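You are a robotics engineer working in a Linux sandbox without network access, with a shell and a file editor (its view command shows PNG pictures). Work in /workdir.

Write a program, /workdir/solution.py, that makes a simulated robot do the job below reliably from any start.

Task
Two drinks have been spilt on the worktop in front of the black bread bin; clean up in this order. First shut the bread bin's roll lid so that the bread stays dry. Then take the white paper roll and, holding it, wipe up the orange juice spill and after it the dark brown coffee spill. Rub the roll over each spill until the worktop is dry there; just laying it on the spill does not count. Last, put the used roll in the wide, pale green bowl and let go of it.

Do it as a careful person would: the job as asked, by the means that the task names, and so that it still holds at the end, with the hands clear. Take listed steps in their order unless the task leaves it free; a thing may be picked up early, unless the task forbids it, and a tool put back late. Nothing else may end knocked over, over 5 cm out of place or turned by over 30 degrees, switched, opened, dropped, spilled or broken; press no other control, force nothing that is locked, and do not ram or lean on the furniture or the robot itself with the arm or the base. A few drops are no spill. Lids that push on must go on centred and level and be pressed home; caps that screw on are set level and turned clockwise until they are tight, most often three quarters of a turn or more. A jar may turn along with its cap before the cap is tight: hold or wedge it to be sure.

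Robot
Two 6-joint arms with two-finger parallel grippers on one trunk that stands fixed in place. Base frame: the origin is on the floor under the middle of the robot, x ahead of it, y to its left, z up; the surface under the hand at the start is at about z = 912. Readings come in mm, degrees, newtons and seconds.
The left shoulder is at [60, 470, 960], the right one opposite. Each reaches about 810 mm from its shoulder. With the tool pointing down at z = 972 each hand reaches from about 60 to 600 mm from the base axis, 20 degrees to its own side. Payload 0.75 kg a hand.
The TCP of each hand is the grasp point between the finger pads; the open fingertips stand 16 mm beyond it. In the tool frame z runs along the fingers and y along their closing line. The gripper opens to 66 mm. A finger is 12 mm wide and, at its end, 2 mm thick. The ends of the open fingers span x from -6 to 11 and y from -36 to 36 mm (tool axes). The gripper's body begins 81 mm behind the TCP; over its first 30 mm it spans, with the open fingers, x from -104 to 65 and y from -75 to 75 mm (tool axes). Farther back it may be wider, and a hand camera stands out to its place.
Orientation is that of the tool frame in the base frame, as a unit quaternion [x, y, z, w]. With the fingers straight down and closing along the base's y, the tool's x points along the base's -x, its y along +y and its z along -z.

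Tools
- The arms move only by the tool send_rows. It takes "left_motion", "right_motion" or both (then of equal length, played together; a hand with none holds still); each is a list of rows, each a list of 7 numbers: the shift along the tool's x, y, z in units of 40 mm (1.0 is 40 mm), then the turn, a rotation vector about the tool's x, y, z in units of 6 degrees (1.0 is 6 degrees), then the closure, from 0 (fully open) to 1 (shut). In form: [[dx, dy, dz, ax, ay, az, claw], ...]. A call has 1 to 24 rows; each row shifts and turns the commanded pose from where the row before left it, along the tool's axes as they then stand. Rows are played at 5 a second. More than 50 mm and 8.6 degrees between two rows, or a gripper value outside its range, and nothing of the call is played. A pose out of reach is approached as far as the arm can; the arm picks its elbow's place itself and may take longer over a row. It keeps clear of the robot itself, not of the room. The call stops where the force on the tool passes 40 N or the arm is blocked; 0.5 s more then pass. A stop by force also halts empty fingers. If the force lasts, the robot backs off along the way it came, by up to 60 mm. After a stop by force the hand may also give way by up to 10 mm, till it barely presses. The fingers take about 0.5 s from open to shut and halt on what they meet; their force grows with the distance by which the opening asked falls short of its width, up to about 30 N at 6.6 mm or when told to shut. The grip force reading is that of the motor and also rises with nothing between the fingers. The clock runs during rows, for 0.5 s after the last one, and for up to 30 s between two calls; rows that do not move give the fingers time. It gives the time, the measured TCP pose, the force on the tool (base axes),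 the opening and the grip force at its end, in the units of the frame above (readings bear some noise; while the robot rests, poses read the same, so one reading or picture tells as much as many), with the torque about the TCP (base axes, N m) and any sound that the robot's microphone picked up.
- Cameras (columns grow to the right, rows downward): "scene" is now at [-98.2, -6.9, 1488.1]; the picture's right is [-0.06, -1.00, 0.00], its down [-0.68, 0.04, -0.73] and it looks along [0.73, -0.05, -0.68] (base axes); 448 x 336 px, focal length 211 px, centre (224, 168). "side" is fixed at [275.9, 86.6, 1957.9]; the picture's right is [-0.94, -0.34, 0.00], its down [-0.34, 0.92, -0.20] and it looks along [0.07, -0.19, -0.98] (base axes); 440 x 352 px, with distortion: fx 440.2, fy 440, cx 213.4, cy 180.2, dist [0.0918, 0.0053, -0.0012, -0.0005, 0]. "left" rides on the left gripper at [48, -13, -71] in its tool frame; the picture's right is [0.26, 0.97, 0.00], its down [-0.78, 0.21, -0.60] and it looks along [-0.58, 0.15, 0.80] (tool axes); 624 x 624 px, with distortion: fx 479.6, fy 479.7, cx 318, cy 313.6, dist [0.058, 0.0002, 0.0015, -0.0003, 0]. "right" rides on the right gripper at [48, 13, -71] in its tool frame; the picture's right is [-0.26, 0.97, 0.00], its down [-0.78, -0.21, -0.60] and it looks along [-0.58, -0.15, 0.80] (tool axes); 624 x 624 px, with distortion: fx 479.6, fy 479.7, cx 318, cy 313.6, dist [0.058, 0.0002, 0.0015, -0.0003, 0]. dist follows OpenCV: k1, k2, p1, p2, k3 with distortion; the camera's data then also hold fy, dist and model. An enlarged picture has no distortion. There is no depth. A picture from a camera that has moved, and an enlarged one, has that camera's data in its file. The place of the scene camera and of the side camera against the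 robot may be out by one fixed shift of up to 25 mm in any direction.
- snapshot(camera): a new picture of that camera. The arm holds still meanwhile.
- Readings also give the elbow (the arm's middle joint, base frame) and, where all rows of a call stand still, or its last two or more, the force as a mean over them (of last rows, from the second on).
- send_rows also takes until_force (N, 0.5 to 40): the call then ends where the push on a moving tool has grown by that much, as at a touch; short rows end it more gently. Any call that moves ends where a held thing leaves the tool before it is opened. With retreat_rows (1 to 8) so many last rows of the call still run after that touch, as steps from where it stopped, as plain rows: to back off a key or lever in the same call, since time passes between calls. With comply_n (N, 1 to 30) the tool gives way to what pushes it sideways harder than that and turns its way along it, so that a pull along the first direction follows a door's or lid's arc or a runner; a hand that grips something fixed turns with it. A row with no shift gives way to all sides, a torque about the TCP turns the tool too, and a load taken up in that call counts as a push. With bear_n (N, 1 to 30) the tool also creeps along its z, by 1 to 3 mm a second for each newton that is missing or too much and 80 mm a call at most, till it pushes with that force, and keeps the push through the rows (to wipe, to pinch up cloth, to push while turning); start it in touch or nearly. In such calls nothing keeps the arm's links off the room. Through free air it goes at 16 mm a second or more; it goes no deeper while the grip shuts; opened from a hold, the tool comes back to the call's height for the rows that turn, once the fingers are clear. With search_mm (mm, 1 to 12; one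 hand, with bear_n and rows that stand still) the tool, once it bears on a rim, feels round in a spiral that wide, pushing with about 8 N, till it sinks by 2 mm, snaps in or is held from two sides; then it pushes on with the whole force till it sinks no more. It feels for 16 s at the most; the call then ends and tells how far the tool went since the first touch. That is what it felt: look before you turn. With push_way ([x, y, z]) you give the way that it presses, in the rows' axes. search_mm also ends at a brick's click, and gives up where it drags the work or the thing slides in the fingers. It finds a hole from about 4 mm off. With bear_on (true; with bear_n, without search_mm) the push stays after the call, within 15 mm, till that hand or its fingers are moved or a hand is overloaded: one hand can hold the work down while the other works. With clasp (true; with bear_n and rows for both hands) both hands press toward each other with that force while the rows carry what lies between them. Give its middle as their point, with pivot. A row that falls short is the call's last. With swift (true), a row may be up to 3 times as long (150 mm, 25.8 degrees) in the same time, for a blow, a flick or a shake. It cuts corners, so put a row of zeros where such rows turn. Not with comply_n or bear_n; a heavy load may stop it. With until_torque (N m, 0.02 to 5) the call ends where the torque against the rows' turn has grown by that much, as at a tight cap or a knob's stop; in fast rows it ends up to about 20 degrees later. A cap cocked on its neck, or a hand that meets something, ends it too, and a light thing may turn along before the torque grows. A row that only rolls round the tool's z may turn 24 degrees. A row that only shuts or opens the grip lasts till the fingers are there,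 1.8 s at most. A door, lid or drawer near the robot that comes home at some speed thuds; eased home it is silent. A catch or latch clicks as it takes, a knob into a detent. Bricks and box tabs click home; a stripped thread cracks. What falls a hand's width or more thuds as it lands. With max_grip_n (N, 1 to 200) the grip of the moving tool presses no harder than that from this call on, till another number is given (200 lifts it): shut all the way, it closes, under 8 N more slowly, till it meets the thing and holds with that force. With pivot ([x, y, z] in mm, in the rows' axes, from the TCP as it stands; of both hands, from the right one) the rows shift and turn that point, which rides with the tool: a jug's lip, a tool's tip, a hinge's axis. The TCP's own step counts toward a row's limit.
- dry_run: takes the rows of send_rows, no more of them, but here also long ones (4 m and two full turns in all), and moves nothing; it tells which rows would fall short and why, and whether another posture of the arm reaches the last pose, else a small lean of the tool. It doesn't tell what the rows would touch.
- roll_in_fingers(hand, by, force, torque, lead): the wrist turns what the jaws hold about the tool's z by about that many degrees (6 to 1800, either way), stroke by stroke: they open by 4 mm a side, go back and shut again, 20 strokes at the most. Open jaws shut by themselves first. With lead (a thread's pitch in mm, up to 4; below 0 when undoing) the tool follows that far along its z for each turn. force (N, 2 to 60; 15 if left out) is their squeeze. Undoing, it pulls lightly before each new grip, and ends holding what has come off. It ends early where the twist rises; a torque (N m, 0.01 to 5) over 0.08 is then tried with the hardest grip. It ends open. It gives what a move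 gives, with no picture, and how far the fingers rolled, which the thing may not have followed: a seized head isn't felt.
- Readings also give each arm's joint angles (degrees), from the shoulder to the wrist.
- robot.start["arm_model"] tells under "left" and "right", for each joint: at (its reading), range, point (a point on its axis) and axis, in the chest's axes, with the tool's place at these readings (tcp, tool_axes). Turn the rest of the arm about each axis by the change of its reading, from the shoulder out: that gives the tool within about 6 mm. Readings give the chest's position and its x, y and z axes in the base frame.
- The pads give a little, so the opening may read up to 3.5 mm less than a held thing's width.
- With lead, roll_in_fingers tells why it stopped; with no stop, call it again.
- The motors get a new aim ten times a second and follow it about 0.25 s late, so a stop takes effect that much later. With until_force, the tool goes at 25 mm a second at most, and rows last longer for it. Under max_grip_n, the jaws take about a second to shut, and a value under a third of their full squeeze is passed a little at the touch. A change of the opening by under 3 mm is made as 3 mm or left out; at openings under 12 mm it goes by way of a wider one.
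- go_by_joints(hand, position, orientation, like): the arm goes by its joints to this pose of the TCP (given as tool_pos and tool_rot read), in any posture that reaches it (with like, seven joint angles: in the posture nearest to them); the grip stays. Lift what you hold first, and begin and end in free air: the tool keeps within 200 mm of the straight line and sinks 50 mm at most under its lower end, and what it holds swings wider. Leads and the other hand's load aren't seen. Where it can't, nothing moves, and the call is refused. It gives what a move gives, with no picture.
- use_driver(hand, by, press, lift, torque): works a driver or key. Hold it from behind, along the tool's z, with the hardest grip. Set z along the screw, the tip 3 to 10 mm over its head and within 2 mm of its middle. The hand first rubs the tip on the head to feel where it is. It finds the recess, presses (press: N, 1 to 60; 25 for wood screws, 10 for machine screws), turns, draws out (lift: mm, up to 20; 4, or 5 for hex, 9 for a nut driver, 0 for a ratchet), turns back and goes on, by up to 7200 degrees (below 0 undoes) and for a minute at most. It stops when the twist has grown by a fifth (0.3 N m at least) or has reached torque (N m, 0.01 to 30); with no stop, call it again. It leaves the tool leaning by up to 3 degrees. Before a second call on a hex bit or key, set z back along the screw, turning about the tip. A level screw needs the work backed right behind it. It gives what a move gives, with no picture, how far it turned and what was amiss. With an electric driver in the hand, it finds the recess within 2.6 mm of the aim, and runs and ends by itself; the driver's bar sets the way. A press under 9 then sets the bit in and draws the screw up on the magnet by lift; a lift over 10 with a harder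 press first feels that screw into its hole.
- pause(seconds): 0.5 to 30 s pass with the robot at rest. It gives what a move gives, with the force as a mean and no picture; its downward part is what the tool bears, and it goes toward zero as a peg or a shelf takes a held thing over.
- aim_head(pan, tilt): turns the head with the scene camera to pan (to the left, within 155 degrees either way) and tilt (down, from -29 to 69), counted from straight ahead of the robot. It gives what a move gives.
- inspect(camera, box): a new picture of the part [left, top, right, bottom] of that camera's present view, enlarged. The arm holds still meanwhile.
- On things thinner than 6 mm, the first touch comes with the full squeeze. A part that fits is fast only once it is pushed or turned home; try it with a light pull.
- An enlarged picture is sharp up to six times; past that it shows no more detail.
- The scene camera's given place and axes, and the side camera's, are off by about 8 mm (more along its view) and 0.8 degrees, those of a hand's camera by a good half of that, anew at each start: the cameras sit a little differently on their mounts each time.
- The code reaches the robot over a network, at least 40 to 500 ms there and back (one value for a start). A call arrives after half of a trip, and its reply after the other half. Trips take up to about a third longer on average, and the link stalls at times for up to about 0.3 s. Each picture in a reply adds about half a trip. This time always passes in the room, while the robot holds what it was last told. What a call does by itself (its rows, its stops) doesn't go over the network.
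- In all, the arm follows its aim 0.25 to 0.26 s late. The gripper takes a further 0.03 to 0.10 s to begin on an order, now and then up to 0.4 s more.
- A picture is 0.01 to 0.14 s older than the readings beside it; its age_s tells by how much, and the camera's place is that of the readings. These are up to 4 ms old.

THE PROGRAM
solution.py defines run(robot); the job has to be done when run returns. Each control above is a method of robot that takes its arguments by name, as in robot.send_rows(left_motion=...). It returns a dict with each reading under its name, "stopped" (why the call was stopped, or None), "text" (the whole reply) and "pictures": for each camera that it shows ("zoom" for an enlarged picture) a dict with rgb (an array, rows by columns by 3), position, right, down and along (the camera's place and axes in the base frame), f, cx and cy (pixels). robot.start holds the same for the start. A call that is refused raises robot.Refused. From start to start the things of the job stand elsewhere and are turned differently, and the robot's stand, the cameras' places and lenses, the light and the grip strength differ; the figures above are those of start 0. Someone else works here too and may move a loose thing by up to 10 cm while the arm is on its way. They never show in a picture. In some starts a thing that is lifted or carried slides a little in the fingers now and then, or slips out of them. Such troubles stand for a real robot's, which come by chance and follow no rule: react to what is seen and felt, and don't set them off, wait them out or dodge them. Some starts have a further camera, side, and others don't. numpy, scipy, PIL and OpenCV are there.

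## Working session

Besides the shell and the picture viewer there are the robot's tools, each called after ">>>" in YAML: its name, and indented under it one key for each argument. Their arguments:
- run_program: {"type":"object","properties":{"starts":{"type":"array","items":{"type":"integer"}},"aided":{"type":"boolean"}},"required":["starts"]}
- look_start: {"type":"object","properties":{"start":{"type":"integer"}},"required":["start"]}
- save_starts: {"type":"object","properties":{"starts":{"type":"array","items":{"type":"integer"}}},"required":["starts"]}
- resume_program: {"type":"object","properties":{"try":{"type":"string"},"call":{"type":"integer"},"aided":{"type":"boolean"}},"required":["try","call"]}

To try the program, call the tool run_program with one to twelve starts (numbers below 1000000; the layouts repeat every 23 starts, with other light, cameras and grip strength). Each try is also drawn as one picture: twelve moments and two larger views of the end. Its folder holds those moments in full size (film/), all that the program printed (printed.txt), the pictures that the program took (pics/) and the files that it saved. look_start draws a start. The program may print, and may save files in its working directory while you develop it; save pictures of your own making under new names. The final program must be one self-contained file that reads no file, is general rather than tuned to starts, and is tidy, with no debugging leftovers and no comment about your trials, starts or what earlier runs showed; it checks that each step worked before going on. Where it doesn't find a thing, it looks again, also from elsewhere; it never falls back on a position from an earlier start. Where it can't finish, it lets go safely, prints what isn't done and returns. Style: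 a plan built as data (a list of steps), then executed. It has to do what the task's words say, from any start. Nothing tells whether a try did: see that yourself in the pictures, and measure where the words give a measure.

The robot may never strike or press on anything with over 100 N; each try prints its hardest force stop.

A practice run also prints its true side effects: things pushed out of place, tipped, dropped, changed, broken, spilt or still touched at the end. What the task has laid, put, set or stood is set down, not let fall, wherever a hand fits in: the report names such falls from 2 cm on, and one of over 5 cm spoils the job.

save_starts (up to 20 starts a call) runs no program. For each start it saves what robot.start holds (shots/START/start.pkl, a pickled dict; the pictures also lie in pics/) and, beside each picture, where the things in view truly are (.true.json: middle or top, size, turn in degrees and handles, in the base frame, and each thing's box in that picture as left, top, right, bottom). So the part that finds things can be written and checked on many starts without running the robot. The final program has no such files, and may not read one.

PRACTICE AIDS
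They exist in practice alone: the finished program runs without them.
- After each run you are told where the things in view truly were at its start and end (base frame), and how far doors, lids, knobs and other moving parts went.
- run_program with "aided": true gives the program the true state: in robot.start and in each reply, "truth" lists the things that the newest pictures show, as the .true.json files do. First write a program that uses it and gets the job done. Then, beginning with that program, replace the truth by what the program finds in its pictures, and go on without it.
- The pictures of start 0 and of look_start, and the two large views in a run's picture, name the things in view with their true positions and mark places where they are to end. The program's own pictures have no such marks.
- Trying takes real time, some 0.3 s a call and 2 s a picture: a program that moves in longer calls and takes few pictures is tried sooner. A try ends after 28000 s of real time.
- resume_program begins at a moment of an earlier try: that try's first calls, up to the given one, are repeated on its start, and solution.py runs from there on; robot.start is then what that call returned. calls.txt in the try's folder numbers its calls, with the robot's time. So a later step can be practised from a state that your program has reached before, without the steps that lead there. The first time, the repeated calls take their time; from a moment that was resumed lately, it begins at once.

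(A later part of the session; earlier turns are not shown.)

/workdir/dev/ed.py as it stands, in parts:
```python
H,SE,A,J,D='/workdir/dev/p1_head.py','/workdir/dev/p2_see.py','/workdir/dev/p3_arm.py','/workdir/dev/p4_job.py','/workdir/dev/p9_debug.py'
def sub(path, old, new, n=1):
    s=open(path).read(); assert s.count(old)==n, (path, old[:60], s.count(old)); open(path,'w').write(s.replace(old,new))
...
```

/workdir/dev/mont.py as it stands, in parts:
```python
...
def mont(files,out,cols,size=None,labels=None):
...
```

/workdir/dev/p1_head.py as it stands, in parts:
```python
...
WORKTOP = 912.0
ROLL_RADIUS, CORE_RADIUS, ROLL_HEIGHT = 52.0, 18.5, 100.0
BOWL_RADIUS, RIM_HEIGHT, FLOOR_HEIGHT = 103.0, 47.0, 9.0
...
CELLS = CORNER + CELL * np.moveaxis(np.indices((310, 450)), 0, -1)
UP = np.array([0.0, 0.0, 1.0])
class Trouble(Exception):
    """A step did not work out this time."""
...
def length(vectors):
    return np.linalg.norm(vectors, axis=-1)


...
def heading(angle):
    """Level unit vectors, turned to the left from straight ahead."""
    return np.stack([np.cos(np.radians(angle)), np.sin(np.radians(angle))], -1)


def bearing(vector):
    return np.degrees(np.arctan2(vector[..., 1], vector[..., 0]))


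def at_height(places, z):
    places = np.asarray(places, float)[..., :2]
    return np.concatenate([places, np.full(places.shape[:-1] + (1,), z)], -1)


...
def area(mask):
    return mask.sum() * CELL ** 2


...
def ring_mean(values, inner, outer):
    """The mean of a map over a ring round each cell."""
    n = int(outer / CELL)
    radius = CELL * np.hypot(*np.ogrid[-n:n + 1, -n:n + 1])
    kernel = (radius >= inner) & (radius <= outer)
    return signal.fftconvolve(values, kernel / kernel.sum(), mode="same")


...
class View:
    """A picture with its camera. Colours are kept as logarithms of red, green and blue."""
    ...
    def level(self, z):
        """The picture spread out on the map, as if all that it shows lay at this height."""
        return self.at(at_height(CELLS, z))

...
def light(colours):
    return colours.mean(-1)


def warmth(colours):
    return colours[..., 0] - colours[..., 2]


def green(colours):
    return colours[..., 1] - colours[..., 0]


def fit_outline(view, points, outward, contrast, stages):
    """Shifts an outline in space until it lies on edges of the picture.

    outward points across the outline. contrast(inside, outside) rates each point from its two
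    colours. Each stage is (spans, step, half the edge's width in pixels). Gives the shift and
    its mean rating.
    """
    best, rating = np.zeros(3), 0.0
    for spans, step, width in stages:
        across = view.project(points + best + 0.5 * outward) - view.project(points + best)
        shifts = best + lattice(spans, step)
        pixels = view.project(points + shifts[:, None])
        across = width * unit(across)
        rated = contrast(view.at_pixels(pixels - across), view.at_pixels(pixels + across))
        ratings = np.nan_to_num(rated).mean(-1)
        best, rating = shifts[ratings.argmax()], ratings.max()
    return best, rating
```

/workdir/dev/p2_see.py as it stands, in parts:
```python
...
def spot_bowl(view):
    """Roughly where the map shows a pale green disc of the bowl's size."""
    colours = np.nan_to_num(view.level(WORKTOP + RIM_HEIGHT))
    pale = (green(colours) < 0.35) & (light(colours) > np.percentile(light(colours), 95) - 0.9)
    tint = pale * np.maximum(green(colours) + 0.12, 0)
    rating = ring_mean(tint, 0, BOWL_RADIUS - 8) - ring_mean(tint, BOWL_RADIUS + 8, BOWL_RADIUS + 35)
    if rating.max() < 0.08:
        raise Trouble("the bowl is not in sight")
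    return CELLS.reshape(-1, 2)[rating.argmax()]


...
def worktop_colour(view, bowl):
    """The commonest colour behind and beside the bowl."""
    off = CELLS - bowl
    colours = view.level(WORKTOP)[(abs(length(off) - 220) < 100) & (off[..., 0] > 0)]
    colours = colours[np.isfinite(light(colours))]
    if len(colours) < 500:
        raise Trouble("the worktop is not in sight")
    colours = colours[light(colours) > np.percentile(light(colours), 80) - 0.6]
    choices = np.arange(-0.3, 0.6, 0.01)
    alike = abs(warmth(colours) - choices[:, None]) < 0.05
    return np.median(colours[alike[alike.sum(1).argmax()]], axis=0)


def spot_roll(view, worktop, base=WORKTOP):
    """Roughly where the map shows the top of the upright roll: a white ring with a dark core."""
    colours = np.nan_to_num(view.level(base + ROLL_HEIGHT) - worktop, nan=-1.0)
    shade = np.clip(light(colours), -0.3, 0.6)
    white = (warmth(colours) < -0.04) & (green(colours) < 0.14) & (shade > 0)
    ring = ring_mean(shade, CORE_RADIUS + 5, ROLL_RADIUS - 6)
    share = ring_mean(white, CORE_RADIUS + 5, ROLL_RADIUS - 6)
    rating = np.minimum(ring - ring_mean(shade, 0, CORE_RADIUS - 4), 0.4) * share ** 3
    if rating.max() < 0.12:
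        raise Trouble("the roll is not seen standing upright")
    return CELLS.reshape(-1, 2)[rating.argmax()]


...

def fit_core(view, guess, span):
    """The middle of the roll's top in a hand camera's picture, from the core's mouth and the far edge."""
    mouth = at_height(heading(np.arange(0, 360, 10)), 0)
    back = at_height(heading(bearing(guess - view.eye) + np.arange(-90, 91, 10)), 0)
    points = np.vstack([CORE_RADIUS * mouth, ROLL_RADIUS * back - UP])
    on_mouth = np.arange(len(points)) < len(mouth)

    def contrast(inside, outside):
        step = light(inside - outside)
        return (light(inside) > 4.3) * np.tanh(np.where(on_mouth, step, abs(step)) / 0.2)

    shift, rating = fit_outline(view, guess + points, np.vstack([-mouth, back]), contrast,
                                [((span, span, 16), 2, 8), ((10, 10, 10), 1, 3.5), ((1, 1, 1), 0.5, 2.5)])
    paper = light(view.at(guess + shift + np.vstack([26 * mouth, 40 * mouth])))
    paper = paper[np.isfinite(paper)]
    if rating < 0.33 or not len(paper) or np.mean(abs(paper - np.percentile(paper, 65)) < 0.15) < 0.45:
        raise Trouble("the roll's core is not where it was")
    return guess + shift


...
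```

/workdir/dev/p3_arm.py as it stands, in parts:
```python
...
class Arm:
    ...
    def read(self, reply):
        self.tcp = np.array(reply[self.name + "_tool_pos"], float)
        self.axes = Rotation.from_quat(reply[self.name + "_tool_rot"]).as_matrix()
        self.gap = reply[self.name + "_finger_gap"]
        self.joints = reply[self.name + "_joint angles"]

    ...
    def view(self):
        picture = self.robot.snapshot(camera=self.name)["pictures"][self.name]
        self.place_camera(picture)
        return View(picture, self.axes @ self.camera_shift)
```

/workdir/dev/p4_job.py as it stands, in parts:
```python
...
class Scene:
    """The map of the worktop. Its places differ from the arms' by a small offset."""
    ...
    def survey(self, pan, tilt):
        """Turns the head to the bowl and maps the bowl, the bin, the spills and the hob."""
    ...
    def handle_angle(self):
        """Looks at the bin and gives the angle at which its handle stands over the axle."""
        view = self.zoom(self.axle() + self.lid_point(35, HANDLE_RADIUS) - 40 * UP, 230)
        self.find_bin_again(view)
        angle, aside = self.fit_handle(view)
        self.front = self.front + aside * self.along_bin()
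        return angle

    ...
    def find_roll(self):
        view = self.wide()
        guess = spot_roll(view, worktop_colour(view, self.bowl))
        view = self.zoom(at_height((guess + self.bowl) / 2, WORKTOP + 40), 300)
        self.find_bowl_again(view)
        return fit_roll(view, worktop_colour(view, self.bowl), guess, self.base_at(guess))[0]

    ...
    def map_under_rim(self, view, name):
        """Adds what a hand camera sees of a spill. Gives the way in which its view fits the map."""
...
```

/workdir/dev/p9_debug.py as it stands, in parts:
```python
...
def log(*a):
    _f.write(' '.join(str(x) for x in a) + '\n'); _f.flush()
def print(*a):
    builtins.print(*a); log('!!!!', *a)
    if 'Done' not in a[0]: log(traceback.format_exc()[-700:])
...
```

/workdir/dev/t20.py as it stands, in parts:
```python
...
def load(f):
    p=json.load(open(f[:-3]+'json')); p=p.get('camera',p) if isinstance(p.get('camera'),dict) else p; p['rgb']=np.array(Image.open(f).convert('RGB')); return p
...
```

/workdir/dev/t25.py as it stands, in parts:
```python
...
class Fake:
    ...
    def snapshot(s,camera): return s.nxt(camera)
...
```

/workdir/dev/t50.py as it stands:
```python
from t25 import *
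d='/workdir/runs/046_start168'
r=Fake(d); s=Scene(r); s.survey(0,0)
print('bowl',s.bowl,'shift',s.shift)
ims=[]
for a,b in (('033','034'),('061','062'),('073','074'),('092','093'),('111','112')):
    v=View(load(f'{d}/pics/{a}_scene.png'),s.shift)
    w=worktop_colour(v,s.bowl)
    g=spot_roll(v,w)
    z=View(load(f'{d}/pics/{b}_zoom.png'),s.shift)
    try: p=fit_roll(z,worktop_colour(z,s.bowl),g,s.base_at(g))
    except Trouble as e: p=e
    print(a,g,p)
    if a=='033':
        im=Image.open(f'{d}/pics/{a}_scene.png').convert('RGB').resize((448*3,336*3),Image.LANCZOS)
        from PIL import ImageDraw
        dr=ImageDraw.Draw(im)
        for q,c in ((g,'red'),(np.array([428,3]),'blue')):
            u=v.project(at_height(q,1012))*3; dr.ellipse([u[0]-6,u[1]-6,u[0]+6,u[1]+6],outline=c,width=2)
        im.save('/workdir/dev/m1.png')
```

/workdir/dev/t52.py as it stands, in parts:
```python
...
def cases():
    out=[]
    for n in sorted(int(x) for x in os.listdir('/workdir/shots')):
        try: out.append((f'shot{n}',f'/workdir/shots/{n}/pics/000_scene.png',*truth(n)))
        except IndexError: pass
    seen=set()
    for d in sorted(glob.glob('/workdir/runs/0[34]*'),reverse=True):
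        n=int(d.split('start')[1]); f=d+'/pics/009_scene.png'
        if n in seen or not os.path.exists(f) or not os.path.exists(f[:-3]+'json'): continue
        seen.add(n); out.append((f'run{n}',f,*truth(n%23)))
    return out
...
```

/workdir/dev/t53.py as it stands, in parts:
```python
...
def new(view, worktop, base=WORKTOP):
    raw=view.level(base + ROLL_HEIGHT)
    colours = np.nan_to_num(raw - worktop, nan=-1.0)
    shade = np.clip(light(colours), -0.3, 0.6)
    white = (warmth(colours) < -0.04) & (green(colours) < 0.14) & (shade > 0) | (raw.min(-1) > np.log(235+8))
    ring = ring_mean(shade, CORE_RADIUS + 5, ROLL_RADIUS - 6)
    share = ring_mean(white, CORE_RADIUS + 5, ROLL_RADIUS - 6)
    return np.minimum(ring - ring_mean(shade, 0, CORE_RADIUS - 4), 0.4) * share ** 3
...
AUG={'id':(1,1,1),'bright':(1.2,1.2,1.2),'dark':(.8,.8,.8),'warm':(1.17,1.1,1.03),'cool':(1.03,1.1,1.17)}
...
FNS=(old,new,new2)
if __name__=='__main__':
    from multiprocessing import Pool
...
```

```bash
cd /workdir/dev; python3 - <<'EOF'
s=open('t52.py').read()
s=s.replace("""    for d in sorted(glob.glob('/workdir/runs/0[34]*'),reverse=True):
        n=int(d.split('start')[1]); f=d+'/pics/009_scene.png'
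        if n in seen or not os.path.exists(f) or not os.path.exists(f[:-3]+'json'): continue
""","""    for d in sorted(glob.glob('/workdir/runs/0[234]*'),reverse=True):
        n=int(d.split('start')[1]); fs=sorted(f for f in glob.glob(d+'/pics/*_scene.png') if os.path.exists(f[:-3]+'json'))
        if n in seen or len(fs)<4 or int(os.path.basename(fs[3])[:3])>14: continue
        f=fs[3]
""")
open('t52.py','w').write(s)
EOF
cat > t54.py <<'EOF'
from t53 import *
def rate_roll(view, worktop, guess, base=WORKTOP,span=16):
    away = bearing(guess - view.eye[:2])
    back = at_height(heading(away + np.arange(-80, 81, 8)), 0)
    sides = np.repeat(at_height(heading(away + np.array([-94, 94])), 0), 14, axis=0)
    drops = np.tile(np.linspace(8, ROLL_HEIGHT - 8, 14), 2)[:, None]
    core = at_height(heading(np.arange(0, 360, 20)), 0)
    points = np.vstack([(ROLL_RADIUS - 1) * back - UP, -(ROLL_RADIUS - 1) * back - (ROLL_HEIGHT - 1) * UP,
                        ROLL_RADIUS * sides - drops * UP, CORE_RADIUS * core])
    outward = np.vstack([back, -back, sides, -core])
    def contrast(inside, outside):
        paper = (light(inside - worktop) > -0.7) * np.clip(0.15 - warmth(inside - worktop) / 0.12, 0, 1)
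        step = np.hypot(light(inside - outside), 2 * warmth(inside - outside))
        return paper * np.tanh(step / 0.3)
    top = at_height(guess, base + ROLL_HEIGHT)
    return fit_outline(view, top + points, outward, contrast, [((span, span, 0), 2, 1.5)])[1]
def one(c):
    name,f,roll,bowl=c; p=load(f); out={}
    for k,g in AUG.items():
        if k=='dark': continue
        q=dict(p); q['rgb']=np.clip(np.where(p['rgb']>=253,np.maximum(p['rgb']*np.array(g),253),p['rgb']*np.array(g)),0,255)
        v=View(q); w=worktop_colour(v,bowl); r=new(v,w)
        peaks=(r==ndimage.maximum_filter(r,41))&(r>0.05)
        order=np.argsort(-r[peaks])[:6]
        out[k]=[(length(g-roll)<45,rr,rate_roll(v,w,g),g) for g,rr in zip(CELLS[peaks][order],r[peaks][order])]
    return name,out
if __name__=='__main__':
    from multiprocessing import Pool
    res=Pool(2).map(one,cases()); pickle.dump(res,open('t54.pkl','wb'))
    np.set_printoptions(precision=2)
    for kind in('run','shot'):
      for key in res[0][1]:
        R=[r for r in res if r[0].startswith(kind)]
        T=np.array([max([(c[1],c[2]) for c in r[1][key] if c[0]],default=(0,0)) for r in R])
        F=np.array([np.max([(c[1],c[2],c[1]*c[2]) for c in r[1][key] if not c[0]]+[(0,0,0)],axis=0) for r in R])
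        print(kind,key,len(R),'true ring',np.percentile(T[:,0],[0,5,50]),'fit',np.percentile(T[:,1],[0,5,50]),'false ring',np.percentile(F[:,0],[50,100]),'fit',np.percentile(F[:,1],[50,100]),
          'wrong by ring',[r[0] for r,t,f in zip(R,T,F) if t[0]<=f[0]][:6],'by fit',[r[0] for r,t,f in zip(R,T,F) if t[1]<=f[1]][:6],'by prod',[r[0] for r,t,f in zip(R,T,F) if t[0]*t[1]<=f[2]][:6],
          'least ratio',np.min(T[:,0]/np.maximum(F[:,0],1e-3)).round(2),np.min(T[:,1]/np.maximum(F[:,1],1e-3)).round(2),np.min(T[:,0]*T[:,1]/np.maximum(F[:,2],1e-3)).round(2))
EOF
time python3 t54.py
```

```text
run id 84 true ring [0.24 0.4  0.4 ] fit [0.6  0.67 0.8 ] false ring [0.   0.31] fit [0.   0.47] wrong by ring [] by fit [] by prod [] least ratio 1.31 1.48 4.47
run bright 84 true ring [0.09 0.28 0.4 ] fit [0.06 0.55 0.73] false ring [0.1  0.28] fit [0.31 0.46] wrong by ring [] by fit [] by prod [] least ratio 1.41 1.49 4.51
run warm 84 true ring [0.  0.3 0.4] fit [0.   0.69 0.82] false ring [0.11 0.29] fit [0.34 0.84] wrong by ring ['run48'] by fit ['run48'] by prod ['run48'] least ratio 0.0 0.0 0.0
run cool 84 true ring [0.16 0.33 0.4 ] fit [0.18 0.31 0.64] false ring [0.1 0.4] fit [0.25 0.76] wrong by ring ['run135'] by fit ['run730', 'run140', 'run135'] by prod ['run135'] least ratio 1.0 0.79 1.0
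shot id 132 true ring [0.  0.4 0.4] fit [0.  0.7 0.8] false ring [0.  0.4] fit [0.   0.89] wrong by ring ['shot708', 'shot713', 'shot717'] by fit ['shot708', 'shot713'] by prod ['shot708', 'shot713'] least ratio 0.0 0.0 0.0
shot bright 132 true ring [0.  0.3 0.4] fit [0.   0.55 0.74] false ring [0.08 0.4 ] fit [0.3  0.89] wrong by ring ['shot717'] by fit ['shot713', 'shot717'] by prod ['shot717'] least ratio 0.0 0.0 0.0
shot warm 132 true ring [0.   0.32 0.4 ] fit [0.   0.55 0.83] false ring [0.13 0.38] fit [0.4  0.89] wrong by ring ['shot203', 'shot383', 'shot544', 'shot717', 'shot718', 'shot757'] by fit ['shot383', 'shot544', 'shot708', 'shot717', 'shot718', 'shot757'] by prod ['shot383', 'shot544', 'shot717', 'shot718', 'shot757'] least ratio 0.0 0.0 0.0
shot cool 132 true ring [0.   0.35 0.4 ] fit [0.   0.31 0.72] false ring [0.07 0.4 ] fit [0.19 0.89] wrong by ring ['shot8', 'shot708', 'shot717'] by fit ['shot8', 'shot27', 'shot268', 'shot708', 'shot717'] by prod ['shot8', 'shot708', 'shot717'] least ratio 0.0 0.0 0.0
real	0m26.927s
user	0m51.921s
sys	0m0.218s
```

```bash
cd /workdir/dev; cat > t55.py <<'EOF'
from t54 import *
res=dict(pickle.load(open('t54.pkl','rb'))); C={c[0]:c for c in cases()}
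np.set_printoptions(precision=2)
for n,k in (('shot708','id'),('shot713','id'),('shot717','id'),('run48','warm'),('run135','cool'),('shot8','cool'),('shot383','warm'),('shot544','warm'),('shot718','warm'),('shot757','warm'),('run123','bright')):
    v=View(load(C[n][1])); print(n,k,C[n][2],np.exp(worktop_colour(v,C[n][3]))-8,[(round(c[1],2),round(float(c[2]),2),c[3]) for c in res[n][k][:3]])
EOF
python3 t55.py
```

```text
shot708 id [394.  36.] [135.22 165.77 173.77] [(np.float64(0.06), 0.27, array([310., 254.]))]
shot713 id [354.  58.] [156.69 174.11 173.68] [(np.float64(0.1), 0.32, array([374., 212.]))]
shot717 id [394.  -9.] [121.49 108.65  93.63] [(np.float64(0.4), 0.89, array([344.,  -8.])), (np.float64(0.4), 0.89, array([358.,  -8.])), (np.float64(0.4), 0.89, array([360.,   2.]))]
run48 warm [366.  52.] [139.1  123.37 102.02] [(np.float64(0.29), 0.84, array([384.,  94.])), (np.float64(0.1), 0.3, array([456., 102.])), (np.float64(0.1), 0.19, array([244.,  70.]))]
run135 cool [455.  27.] [126.25 119.88 108.78] [(np.float64(0.4), 0.76, array([412.,  42.])), (np.float64(0.4), 0.76, array([418.,  38.])), (np.float64(0.4), 0.76, array([412.,  38.]))]
shot8 cool [362.  62.] [130.28 135.46 129.82] [(np.float64(0.07), 0.37, array([436., 236.])), (np.float64(0.05), 0.17, array([240.,  86.]))]
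shot383 warm [477.  29.] [149.97 125.37 102.95] [(np.float64(0.15), 0.22, array([398.,  54.])), (np.float64(0.13), 0.29, array([326., 218.])), (np.float64(0.12), 0.47, array([412., 204.]))]
shot544 warm [477.  29.] [150.21 129.18 112.09] [(np.float64(0.2), 0.3, array([296., 258.])), (np.float64(0.15), 0.24, array([372.,  88.])), (np.float64(0.14), 0.4, array([394., 242.]))]
shot718 warm [324.  -1.] [172.19 156.24 128.04] [(np.float64(0.08), 0.28, array([542.,  80.])), (np.float64(0.08), 0.24, array([368., -64.])), (np.float64(0.06), 0.34, array([308., 252.]))]
shot757 warm [389.  54.] [147.92 129.77 109.78] [(np.float64(0.12), 0.33, array([470.,  62.])), (np.float64(0.1), 0.42, array([446., 226.])), (np.float64(0.07), 0.28, array([362., 238.]))]
run123 bright [362.  62.] [211.04 191.79 173.08] [(np.float64(0.09), 0.06, array([368.,  72.]))]
```

```bash
cd /workdir/dev; python3 - <<'EOF'
from t20 import *
ns=[708,713,8,383,718,757]
mont([Image.open(f'/workdir/shots/{n}/pics/000_scene.png').convert('RGB').crop((100,110,380,290)).resize((560,360)) for n in ns],'m1.png',3,labels=[str(n) for n in ns])
EOF
```

```text
(no output)
```

View /workdir/dev/m1.png

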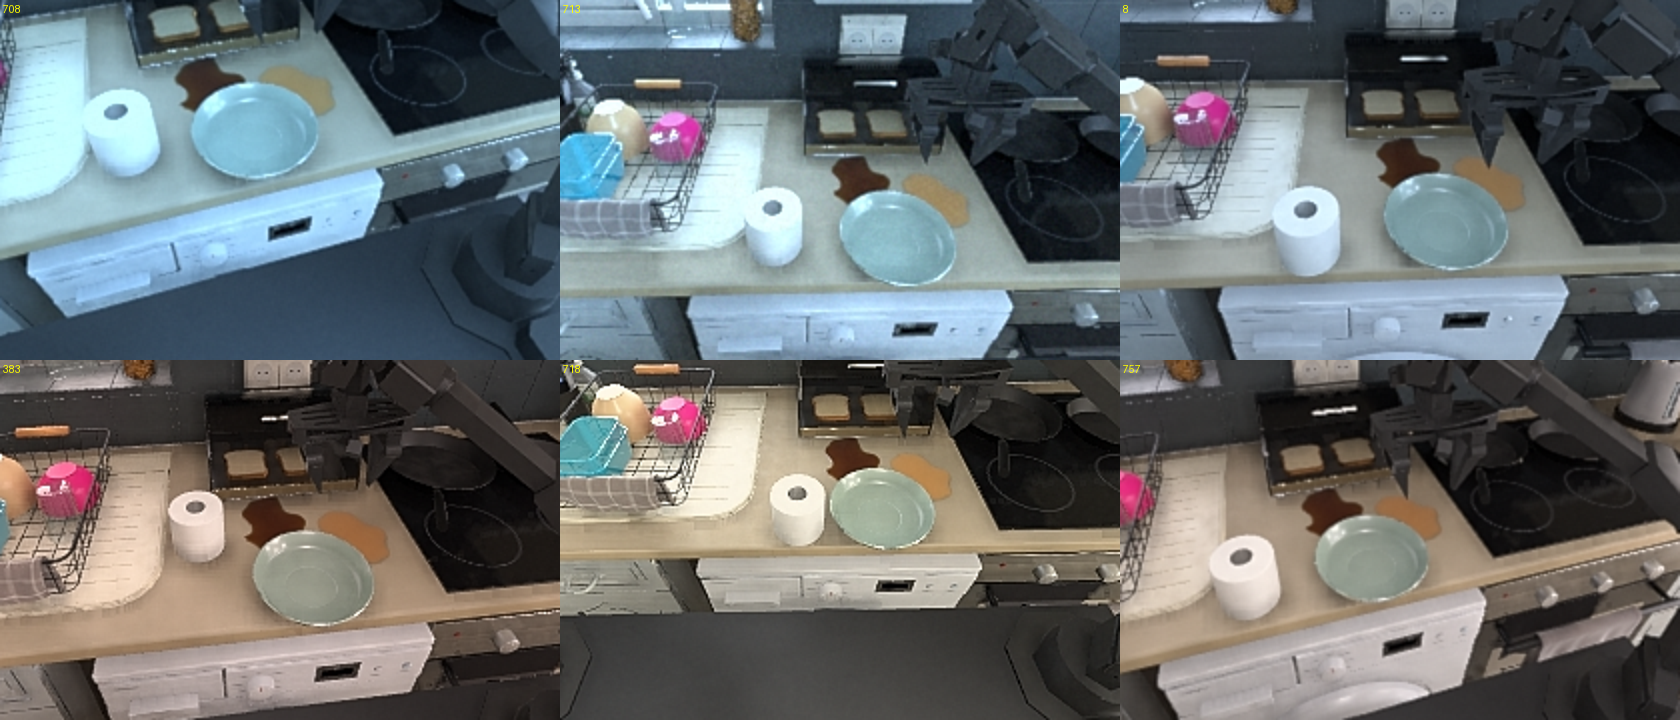

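```bash
cd /workdir; cp -r dev dev_bak_046; cd dev; cat ed.py; python3 - <<'EOF'
from ed import *
s=open(SE).read()
a=s.index('def spot_roll('); b=s.index('def fit_core(')
new='''def spot_roll(view, worktop):
    """Roughly where the upright roll is: of the white rings with a dark core, that with its outline."""
    seen = view.level(WORKTOP + ROLL_HEIGHT)
    colours = np.nan_to_num(seen - worktop, nan=-1.0)
    shade = np.clip(light(colours), -0.3, 0.6)
    white = burnt_out(seen) | (warmth(colours) < -0.04) & (green(colours) < 0.14) & (shade > 0)
    ring = ring_mean(shade, CORE_RADIUS + 5, ROLL_RADIUS - 6)
    share = ring_mean(white, CORE_RADIUS + 5, ROLL_RADIUS - 6)
    likeness = np.minimum(ring - ring_mean(shade, 0, CORE_RADIUS - 4), 0.4) * share ** 3
    spots = []
    for _ in range(4):
        spot = CELLS.reshape(-1, 2)[likeness.argmax()]
        _, rating = trace_roll(view, worktop, at_height(spot, WORKTOP + ROLL_HEIGHT), np.zeros(3),
                               [((20, 20, 0), 2, 1.5)])
        spots.append((likeness.max() * rating, spot))
        likeness[length(CELLS - spot) < ROLL_RADIUS] = 0
    rating, spot = max(spots, key=lambda spot: spot[0])
    if rating < 0.06:
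        raise Trouble("the roll is not seen standing upright")
    return spot


def trace_roll(view, worktop, top, lean, stages):
    """Fits the outline and the core of a roll with about this top, leant by this rotation vector."""
    away = bearing(top - view.eye)
    back = at_height(heading(away + np.arange(-80, 81, 8)), 0)
    sides = np.repeat(at_height(heading(away + np.array([-94, 94])), 0), 14, axis=0)
    drops = np.tile(np.linspace(8, ROLL_HEIGHT - 8, 14), 2)[:, None]
    core = at_height(heading(np.arange(0, 360, 20)), 0)
    points = np.vstack([(ROLL_RADIUS - 1) * back - UP, -(ROLL_RADIUS - 1) * back - (ROLL_HEIGHT - 1) * UP,
                        ROLL_RADIUS * sides - drops * UP, CORE_RADIUS * core])
    outward = np.vstack([back, -back, sides, -core])

    def contrast(inside, outside):
        paper = (light(inside - worktop) > -0.7) * np.clip(0.15 - warmth(inside - worktop) / 0.12, 0, 1)
        step = np.hypot(light(inside - outside), 2 * warmth(inside - outside))
        return np.maximum(paper, burnt_out(inside)) * np.tanh(step / 0.3)

    turn = Rotation.from_rotvec(lean, degrees=True)
    return fit_outline(view, top + turn.apply(points), turn.apply(outward), contrast, stages)


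def fit_roll(view, worktop, guess, base=WORKTOP, hinge=None):
    """Where the roll's top is, and how far it leans about a hinge."""
    fits = []
    for lean in [0] if hinge is None else range(-9, 31, 3):
        top = at_height(guess, base + heading(abs(lean)) @ [ROLL_HEIGHT, ROLL_RADIUS])
        shift, rating = trace_roll(view, worktop, top, lean * (UP if hinge is None else hinge),
                                   [((36, 36, 0), 2, 3), ((3, 3, 0), 0.5, 1.5)])
        fits.append((rating, guess + shift[:2], lean))
    rating, place, lean = max(fits, key=lambda fit: fit[0])
    if rating < 0.22:
        raise Trouble("the roll's outline is not clear")
    return place, lean


'''
open(SE,'w').write(s[:a]+new+s[b:])
sub(SE,'choices = np.arange(-0.3, 0.6, 0.01)','choices = np.arange(-0.5, 0.6, 0.01)')
sub(H,'''def fit_outline(''','''def burnt_out(colours):
    """Where a colour is too bright for the camera to show its true tint."""
    return colours.max(-1) > np.log(250)


def fit_outline(''')
EOF
cat > t56.py <<'EOF'
from t52 import *
src=open('/workdir/dev/p2_see.py').read()
a=src.index('def spot_roll('); b=src.index('def trace_roll(')
exec(src[a:b].replace('def spot_roll','def spots_roll').split('    rating, spot = max')[0]+'    return spots\n')
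AUG={'id':(1,1,1),'bright':(1.2,1.2,1.2),'warm':(1.17,1.1,1.03),'cool':(1.03,1.1,1.17)}
def one(c):
    name,f,roll,bowl=c; p=load(f); out={}
    for k,g in AUG.items():
        q=dict(p); q['rgb']=np.clip(p['rgb']*np.array(g),0,255)
        v=View(q); w=worktop_colour(v,bowl); sp=spots_roll(v,w)
        out[k]=(max([r for r,g in sp if length(g-roll)<65],default=0),max([r for r,g in sp if length(g-roll)>=65],default=0))
    return name,out
if __name__=='__main__':
    from multiprocessing import Pool
    res=Pool(2).map(one,cases())
    np.set_printoptions(precision=2)
    for key in res[0][1]:
        a=np.array([r[1][key] for r in res])
        bad=[(r[0],*np.round(r[1][key],2).tolist()) for r in res if r[1][key][0]<max(0.1,r[1][key][1]*1.5)]
        print(key,np.percentile(a[:,0],[0,2,10,50]),np.percentile(a[:,1],[50,90,100]),len(res),bad[:8])
EOF
time python3 t56.py; python3 t50.py
```

```text
H,SE,A,J,D='/workdir/dev/p1_head.py','/workdir/dev/p2_see.py','/workdir/dev/p3_arm.py','/workdir/dev/p4_job.py','/workdir/dev/p9_debug.py'
def sub(path, old, new, n=1):
    s=open(path).read(); assert s.count(old)==n, (path, old[:60], s.count(old)); open(path,'w').write(s.replace(old,new))
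def between(path,a,b,new):
    s=open(path).read(); assert s.count(a)==1,(a,s.count(a)); i=s.index(a); k=s.index(b,i); open(path,'w').write(s[:i]+new+s[k:])
id [0.14 0.27 0.29 0.32] [0.05 0.07 0.09] 216 []
bright [0.03 0.15 0.22 0.29] [0.04 0.06 0.09] 216 [('run123', 0.03, 0.03)]
warm [0.11 0.24 0.29 0.33] [0.05 0.07 0.09] 216 []
cool [0.06 0.19 0.25 0.3 ] [0.04 0.06 0.09] 216 [('run123', 0.06, 0.01)]
bowl [ 324. -214.] shift [ -0.  -0. -16.]
033 [412.   4.] (array([414.,   4.]), 0)
061 [412.   4.] (array([414.,   4.]), 0)
073 [412.   4.] (array([414.,   4.]), 0)
092 [412.   4.] (array([414.,   4.]), 0)
111 [412.   4.] (array([414.,   4.]), 0)
real	0m29.443s
user	0m57.461s
sys	0m0.183s
```

```bash
cd /workdir/dev; cat > t57.py <<'EOF'
from t25 import *
import t25
T={'id':None,'blue':(135,166,174),'bluer':(140,180,200),'warm':(175,143,115),'bright':(211,192,173),'dark':(100,92,82),'green':(140,160,125),'pink':(170,138,135)}
class Tint(Fake):
    gain=np.ones(3)
    def nxt(s,k):
        r=super().nxt(k); p=r['pictures'][k]
        if s.gain is not None: p['rgb']=np.clip(np.where(p['rgb'].min(-1,keepdims=True)>=250,np.maximum(p['rgb']*s.gain,p['rgb']*np.minimum(s.gain*1.15,1)),p['rgb']*s.gain),0,255)
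        return r
def one(d):
    out={}; base=None
    for k,t in T.items():
        r=Tint(d); r.gain=None if t is None else np.array(t)/base; s=Scene(r); o={}
        try:
            s.survey(0,0)
            if t is None: base=np.exp(worktop_colour(s.whole,s.bowl))-8
            o.update(bowl=s.bowl.copy(),shift=s.shift[2],front=s.front.copy(),j=area(s.spills['juice']),c=area(s.spills['coffee']),hob=area(s.hob_distance==0)/100)
            try:
                s.map_under_rim(View(r.snapshot('right')['pictures']['right']),'juice'); o['j2']=area(s.wet['juice'])
            except Trouble: o['j2']=0
            o['a1']=s.handle_angle(); o['a2']=s.handle_angle()
            o['roll']=s.find_roll()
        except (Trouble,IndexError) as e: o['err']=str(e)
        out[k]=o
        if base is None: break
    return d.split('/')[-1],out
if __name__=='__main__':
    from multiprocessing import Pool
    import pickle
    ds=sorted(glob.glob('/workdir/runs/046_*')+glob.glob('/workdir/runs/039_*'))
    res=Pool(2).map(one,ds); pickle.dump(res,open('t57.pkl','wb'))
    tol=dict(bowl=3,shift=6,front=4,j=700,c=700,hob=300,j2=900,a1=1.5,a2=0.7,roll=4)
    for n,o in res:
        for k in o:
            msg=[f"{q} {np.round(o['id'][q],1)}->{np.round(o[k][q],1)}" for q in tol if q in o[k] and q in o['id'] and np.abs(np.array(o[k][q])-o['id'][q]).max()>tol[q]]
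            if 'err' in o[k]: msg.append(o[k]['err'])
            if msg: print(n,k,'; '.join(msg))
EOF
time python3 t57.py
```

```text
039_start146 blue the bowl's rim is not clear
039_start146 bluer the bowl's rim is not clear
039_start147 blue the bowl's rim is not clear
039_start147 bluer the bowl's rim is not clear
039_start148 blue the bowl's rim is not clear
039_start148 bluer the bowl's rim is not clear
039_start149 blue the bowl's rim is not clear
039_start149 bluer the bowl's rim is not clear
039_start150 blue the bowl's rim is not clear
039_start150 bluer the bowl's rim is not clear
039_start150 bright j2 14904.0->0
039_start151 blue the bowl's rim is not clear
039_start151 bluer the bowl's rim is not clear
039_start152 blue the bowl's rim is not clear
039_start152 bluer the bowl's rim is not clear
039_start153 id list index out of range
039_start153 blue the bowl's rim is not clear
039_start153 bluer the bowl's rim is not clear
039_start153 warm list index out of range
039_start153 bright bowl [ 343. -167.]->[ 348. -167.]; front [ 617. -172.]->[ 622. -173.]; list index out of range
039_start153 dark list index out of range
039_start153 green bowl [ 343. -167.]->[ 347. -167.]; front [ 617. -172.]->[ 622. -172.]; list index out of range
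039_start153 pink list index out of range
039_start154 blue the bowl's rim is not clear
039_start154 bluer the bowl's rim is not clear
039_start155 blue the bowl's rim is not clear
039_start155 bluer the bowl's rim is not clear
039_start156 blue the bowl's rim is not clear
039_start156 bluer the bowl's rim is not clear
039_start157 blue the bowl's rim is not clear
039_start157 bluer the bowl's rim is not clear
046_start158 blue the bowl's rim is not clear
046_start158 bluer the bowl's rim is not clear
046_start159 blue the bowl's rim is not clear
046_start159 bluer the bowl's rim is not clear
046_start160 blue the bowl's rim is not clear
046_start160 bluer the bowl's rim is not clear
046_start161 blue the bowl's rim is not clear
046_start161 bluer the bowl's rim is not clear
046_start162 blue the bowl's rim is not clear
046_start162 bluer the bowl's rim is not clear
046_start163 blue the bowl's rim is not clear
046_start163 bluer the bowl's rim is not clear
046_start164 blue the bowl's rim is not clear
046_start164 bluer the bowl's rim is not clear
046_start165 blue the bowl's rim is not clear
046_start165 bluer the bowl's rim is not clear
046_start165 green bowl [ 341. -213.]->[ 345. -214.]
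046_start166 blue the bowl's rim is not clear
046_start166 bluer the bowl's rim is not clear
046_start167 blue the bowl's rim is not clear
046_start167 bluer the bowl's rim is not clear
046_start168 blue the bowl's rim is not clear
046_start168 bluer the bowl's rim is not clear
046_start168 dark the roll is not seen standing upright
046_start169 blue the bowl's rim is not clear
046_start169 bluer the bowl's rim is not clear
real	1m18.031s
user	2m27.582s
sys	0m3.723s
```

```bash
cd /workdir/dev; cat > t58.py <<'EOF'
from t52 import *
def old(view):
    colours = np.nan_to_num(view.level(WORKTOP + RIM_HEIGHT))
    pale = (green(colours) < 0.35) & (light(colours) > np.percentile(light(colours), 95) - 0.9)
    tint = pale * np.maximum(green(colours) + 0.12, 0)
    return ring_mean(tint, 0, BOWL_RADIUS - 8) - ring_mean(tint, BOWL_RADIUS + 8, BOWL_RADIUS + 35)
def new(view):
    colours = np.nan_to_num(view.level(WORKTOP + RIM_HEIGHT))
    bright = light(colours) > np.percentile(light(colours), 95) - 0.9
    tint = green(colours) - np.median(green(colours)[bright])
    tint = (bright & (tint < 0.42)) * np.maximum(tint + 0.05, 0)
    return ring_mean(tint, 0, BOWL_RADIUS - 8) - ring_mean(tint, BOWL_RADIUS + 8, BOWL_RADIUS + 35)
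def new2(view):
    colours = np.nan_to_num(view.level(WORKTOP + RIM_HEIGHT))
    bright = light(colours) > np.percentile(light(colours), 95) - 0.9
    tint = green(colours) - np.median(green(colours)[bright])
    tint = (bright & (tint < 0.42)) * np.maximum(tint, 0)
    return ring_mean(tint, 0, BOWL_RADIUS - 8) - ring_mean(tint, BOWL_RADIUS + 8, BOWL_RADIUS + 35)
T={'id':None,'blue':(135,166,174),'bluer':(140,180,200),'warm':(175,143,115),'bright':(211,192,173),'dark':(100,92,82)}
def one(c):
    name,f,roll,bowl=c; p=load(f); out={}; base=np.exp(worktop_colour(View(p),bowl))-8
    for k,t in T.items():
        q=dict(p); q['rgb']=np.clip(p['rgb']*(1 if t is None else np.array(t)/base),0,255); v=View(q)
        for fn in (old,new,new2):
            r=fn(v); dist=length(CELLS-bowl); out[k,fn.__name__]=(r[dist<50].max(),r[dist>130].max(),length(CELLS.reshape(-1,2)[r.argmax()]-bowl))
    return name,out
if __name__=='__main__':
    from multiprocessing import Pool
    res=Pool(2).map(one,cases())
    np.set_printoptions(precision=2)
    for key in res[0][1]:
        a=np.array([r[1][key] for r in res])
        bad=[(r[0],*np.round(r[1][key],2).tolist()) for r in res if r[1][key][0]<max(0.1,r[1][key][1]*1.3)]
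        print(key,np.percentile(a[:,0],[0,2,10,50]),np.percentile(a[:,1],[50,90,100]),np.percentile(a[:,2],[50,100]),len(bad),bad[:3])
EOF
time python3 t58.py
```

```text
('id', 'old') [-0.03  0.15  0.17  0.18] [0.04 0.06 0.17] [ 17.55 149.04] 1 [('shot708', -0.03, 0.17, 149.04)]
('id', 'new') [0.16 0.17 0.17 0.18] [0.04 0.04 0.07] [17.12 46.69] 0 []
('id', 'new2') [0.13 0.14 0.14 0.15] [0.03 0.04 0.06] [17.09 46.69] 0 []
('blue', 'old') [-0.09 -0.08 -0.07 -0.05] [0.17 0.18 0.2 ] [338.52 543.42] 216 [('shot0', -0.05, 0.16, 166.01), ('shot1', -0.07, 0.17, 332.22), ('shot2', -0.04, 0.17, 193.05)]
('blue', 'new') [0.16 0.17 0.17 0.18] [0.05 0.05 0.06] [17.16 48.37] 0 []
('blue', 'new2') [0.14 0.14 0.15 0.16] [0.03 0.03 0.05] [17.1  48.37] 0 []
('bluer', 'old') [-0.11 -0.11 -0.09 -0.07] [0.19 0.21 0.22] [437.29 557.26] 216 [('shot0', -0.04, 0.18, 212.66), ('shot1', -0.08, 0.19, 332.22), ('shot2', -0.06, 0.19, 440.69)]
('bluer', 'new') [0.17 0.17 0.17 0.18] [0.05 0.05 0.06] [17.16 48.17] 0 []
('bluer', 'new2') [0.14 0.15 0.15 0.16] [0.03 0.03 0.04] [17.09 48.37] 0 []
('warm', 'old') [0.09 0.09 0.09 0.1 ] [0.04 0.06 0.07] [16.87 48.37] 104 [('shot0', 0.1, 0.04, 16.97), ('shot1', 0.1, 0.02, 10.77), ('shot2', 0.1, 0.02, 26.02)]
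('warm', 'new') [0.16 0.16 0.17 0.18] [0.07 0.09 0.11] [17.12 46.69] 0 []
('warm', 'new2') [0.13 0.14 0.14 0.15] [0.07 0.08 0.1 ] [16.97 46.69] 0 []
('bright', 'old') [0.16 0.16 0.17 0.17] [0.05 0.05 0.06] [17.09 48.17] 0 []
('bright', 'new') [0.14 0.16 0.16 0.17] [0.04 0.05 0.05] [17.09 48.17] 0 []
('bright', 'new2') [0.11 0.12 0.13 0.14] [0.03 0.04 0.05] [17.09 50.16] 0 []
('dark', 'old') [0.16 0.17 0.17 0.18] [0.04 0.05 0.06] [17.2  46.69] 0 []
('dark', 'new') [0.16 0.16 0.17 0.17] [0.04 0.04 0.06] [17.12 46.69] 0 []
('dark', 'new2') [0.13 0.14 0.14 0.15] [0.03 0.04 0.06] [17.09 46.69] 0 []
real	0m38.650s
user	1m14.265s
sys	0m0.186s
```

```bash
cd /workdir/dev; python3 - <<'EOF'
from ed import *
sub(SE,'''    """Roughly where the map shows a pale green disc of the bowl's size."""
    colours = np.nan_to_num(view.level(WORKTOP + RIM_HEIGHT))
    pale = (green(colours) < 0.35) & (light(colours) > np.percentile(light(colours), 95) - 0.9)
    tint = pale * np.maximum(green(colours) + 0.12, 0)
''','''    """Roughly where the map shows a disc of the bowl's size, a little greener than the rest."""
    colours = np.nan_to_num(view.level(WORKTOP + RIM_HEIGHT))
    bright = light(colours) > np.percentile(light(colours), 95) - 0.9
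    tint = green(colours) - np.median(green(colours)[bright])
    tint = (bright & (tint < 0.42)) * np.maximum(tint + 0.05, 0)
''')
EOF
time python3 t57.py; cat p3_arm.py
```

```text
039_start147 bluer bowl [ 368. -177.]->[ 372. -177.]
039_start149 bluer bowl [ 397. -153.]->[ 403. -154.]; front [ 670. -157.]->[ 675. -159.]
039_start150 bluer bowl [ 347. -182.]->[ 351. -183.]
039_start150 bright j2 14856.0->0
039_start151 bluer bowl [ 377. -173.]->[ 382. -175.]; front [ 646. -176.]->[ 652. -178.]; c 11316.0->12052.0
039_start153 id list index out of range
039_start153 blue bowl [ 343. -167.]->[ 347. -167.]; front [ 617. -172.]->[ 623. -169.]; list index out of range
039_start153 bluer bowl [ 343. -167.]->[ 348. -168.]; front [ 617. -172.]->[ 623. -169.]; list index out of range
039_start153 warm list index out of range
039_start153 bright bowl [ 343. -167.]->[ 348. -167.]; front [ 617. -172.]->[ 622. -173.]; list index out of range
039_start153 dark list index out of range
039_start153 green bowl [ 343. -167.]->[ 347. -167.]; front [ 617. -172.]->[ 622. -172.]; list index out of range
039_start153 pink list index out of range
039_start156 bluer bowl [ 337. -159.]->[ 340. -159.]
039_start157 bluer bowl [ 389. -160.]->[ 392. -160.]
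046_start159 bluer bowl [ 406. -166.]->[ 410. -166.]
046_start160 blue bowl [ 341. -178.]->[ 345. -179.]
046_start160 bluer bowl [ 341. -178.]->[ 346. -179.]; front [ 603. -190.]->[ 609. -191.]; j2 15248.0->16304.0
046_start161 bluer bowl [ 353. -168.]->[ 357. -169.]
046_start164 bluer roll [476.  40.]->[472.  40.]
046_start165 blue bowl [ 341. -213.]->[ 345. -214.]
046_start165 green bowl [ 341. -213.]->[ 345. -214.]
046_start166 bluer bowl [ 332. -185.]->[ 336. -187.]; front [ 609. -191.]->[ 615. -192.]
046_start168 dark the roll is not seen standing upright


# ---------------------------------------------------------------- the arms

def tool_axes(turn, tilt):
    """The tool with its fingers tilted from straight down toward a heading."""
    return Rotation.from_euler("yz", [-tilt, turn], degrees=True).as_matrix() @ np.diag([-1.0, 1.0, -1.0])


class Arm:
    """One arm. It keeps track of its aim, which the soft joints follow only roughly."""

    def __init__(self, robot, name):
        self.robot, self.name = robot, name
        self.side = 1 if name == "left" else -1
        self.shoulder = np.array([60.0, 470.0 * self.side, 960.0])
        self.closure, self.holding = 0.0, False
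        self.camera_shift, self.camera_rating = np.zeros(3), 0.0
        self.watching, self.alignment = False, None     # a spill, and how its view fits the map
        self.read(robot.start)
        self.aim, self.aim_axes = self.tcp, self.axes
        self.place_camera(robot.start["pictures"][name])

    def read(self, reply):
        self.tcp = np.array(reply[self.name + "_tool_pos"], float)
        self.axes = Rotation.from_quat(reply[self.name + "_tool_rot"]).as_matrix()
        self.gap = reply[self.name + "_finger_gap"]
        self.joints = reply[self.name + "_joint angles"]

    def bearing_to(self, place):
        return bearing(place[:2] - self.shoulder[:2])

    def overreach(self, tcp, axes):
        """By how much the TCP is too far out from the shoulder; below zero it is within reach."""
        wrist = tcp - WRIST * axes[:, 2] - self.shoulder
        return length(wrist[..., :2]) - np.sqrt(np.maximum(REACH ** 2 - wrist[..., 2] ** 2, 0))

    def drawn_in(self, tcp, axes):
        return tcp - max(self.overreach(tcp, axes), 0) * unit(at_height(tcp - self.shoulder, 0))

    def has_roll(self):
        return abs(self.gap - (ROLL_RADIUS - CORE_RADIUS)) < 14

    def move(self, path, axes=None, step=30.0, rest=0, press=False):
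        """Aims along a path as far as it is in reach, turning evenly to the given axes."""
        path = np.vstack([self.aim, path])
        axes = self.aim_axes if axes is None else axes
        turn = Rotation.from_matrix(self.aim_axes.T @ axes).as_rotvec(degrees=True)
        count = int(max(path_length(path) / step, length(turn) / 7)) + 1
        turn_a_row = Rotation.from_rotvec(turn / count, degrees=True).as_matrix()
        rows = []
        for point in along_path(path, count + 1)[1:]:
            frame = self.aim_axes @ turn_a_row
            point = self.drawn_in(point, frame)
            rows.append([*((point - self.aim) @ self.aim_axes / 40), *(turn / count / 6), self.closure])
            self.aim, self.aim_axes = point, frame
        rows += [[0, 0, 0, 0, 0, 0, self.closure]] * rest
        options = {"bear_n": RUB_FORCE, "push_way": (-UP @ axes).tolist()} if press else {}
        for part in np.array_split(np.array(rows, float), -(-len(rows) // 24)):
            reply = self.robot.send_rows(**{self.name + "_motion": part.tolist()}, **options)
            self.read(reply)
            slipped = self.holding and not self.has_roll()
            if reply["stopped"] or slipped:
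                self.aim, self.aim_axes = self.tcp, self.axes
                self.holding = self.holding and not slipped
                raise Trouble("the roll slipped out" if slipped else f"stopped: {reply['stopped']}")
        if press:
            self.aim = at_height(self.aim, self.tcp[2])

    def move_by(self, shift, **how):
        self.move([self.aim + shift], **how)

    def settle(self, target, within=3.0, step=8.0):
        """Shifts the aim until the hand itself has come to the target."""
        for _ in range(4):
            if length(target - self.tcp) < within:
                break
            self.move_by(target - self.tcp, step=step)

    def come_to(self, target):
        """Nears a target downward and outward: on its way up or in, the hand sags far more."""
        outward, way = unit(at_height(target - self.shoulder, 0)), target - self.tcp
        if way @ outward < -4 or way[2] > 4:
            self.move([self.aim + (max(way[2], 0) + 25) * UP, self.aim + way + 25 * UP - 20 * outward], step=12)
        self.settle(target, within=5, step=10)

    def rise_to(self, z, within=3.0):
        """Lifts the hand until it has itself come up to this height."""
        for _ in range(14):
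            if self.tcp[2] > z - within:
                return
            self.move_by(max(z - self.tcp[2], 3.5) * UP, step=8)
        raise Trouble(f"the {self.name} hand does not come up")

    def sink_to(self, z, within=1.5):
        for _ in range(8):
            if self.tcp[2] > z + within:
                self.move_by(min(z - self.tcp[2], -3.0) * UP, step=8)

    def grip(self, closure):
        self.closure = closure
        self.move_by(0, rest=3)

    def back_out(self):
        """Opens the fingers and draws them back and up."""
        self.holding = False
        self.grip(0.0)
        self.move_by(55 * unit(0.2 * UP - self.aim_axes[:, 2]), step=7)

    def park(self):
        """Goes up and aside, out of the head camera's way, and makes aim and arm agree."""
        place, axes = self.shoulder + [240, 0, 230], tool_axes(0, 15)
        over = self.aim + 0.2 * (place - self.aim)
        self.closure, self.watching = 0.0, False
        self.move([at_height(over, max(over[2], place[2] - 50)), place], axes)
        self.read(self.robot.go_by_joints(hand=self.name, position=place.tolist(), like=self.joints,
                                          orientation=Rotation.from_matrix(axes).as_quat().tolist()))

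    def place_camera(self, picture):
        """The open fingers in this hand's pictures show where its camera truly is."""
        if self.gap > OPENING - 3:
            shift, rating = fit_fingers(View(picture), self.tcp, self.axes, self.gap)
            if rating > self.camera_rating:
                self.camera_shift, self.camera_rating = shift, rating

    def view(self):
        picture = self.robot.snapshot(camera=self.name)["pictures"][self.name]
        self.place_camera(picture)
        return View(picture, self.axes @ self.camera_shift)
real	1m38.590s
user	3m6.757s
sys	0m4.469s
```

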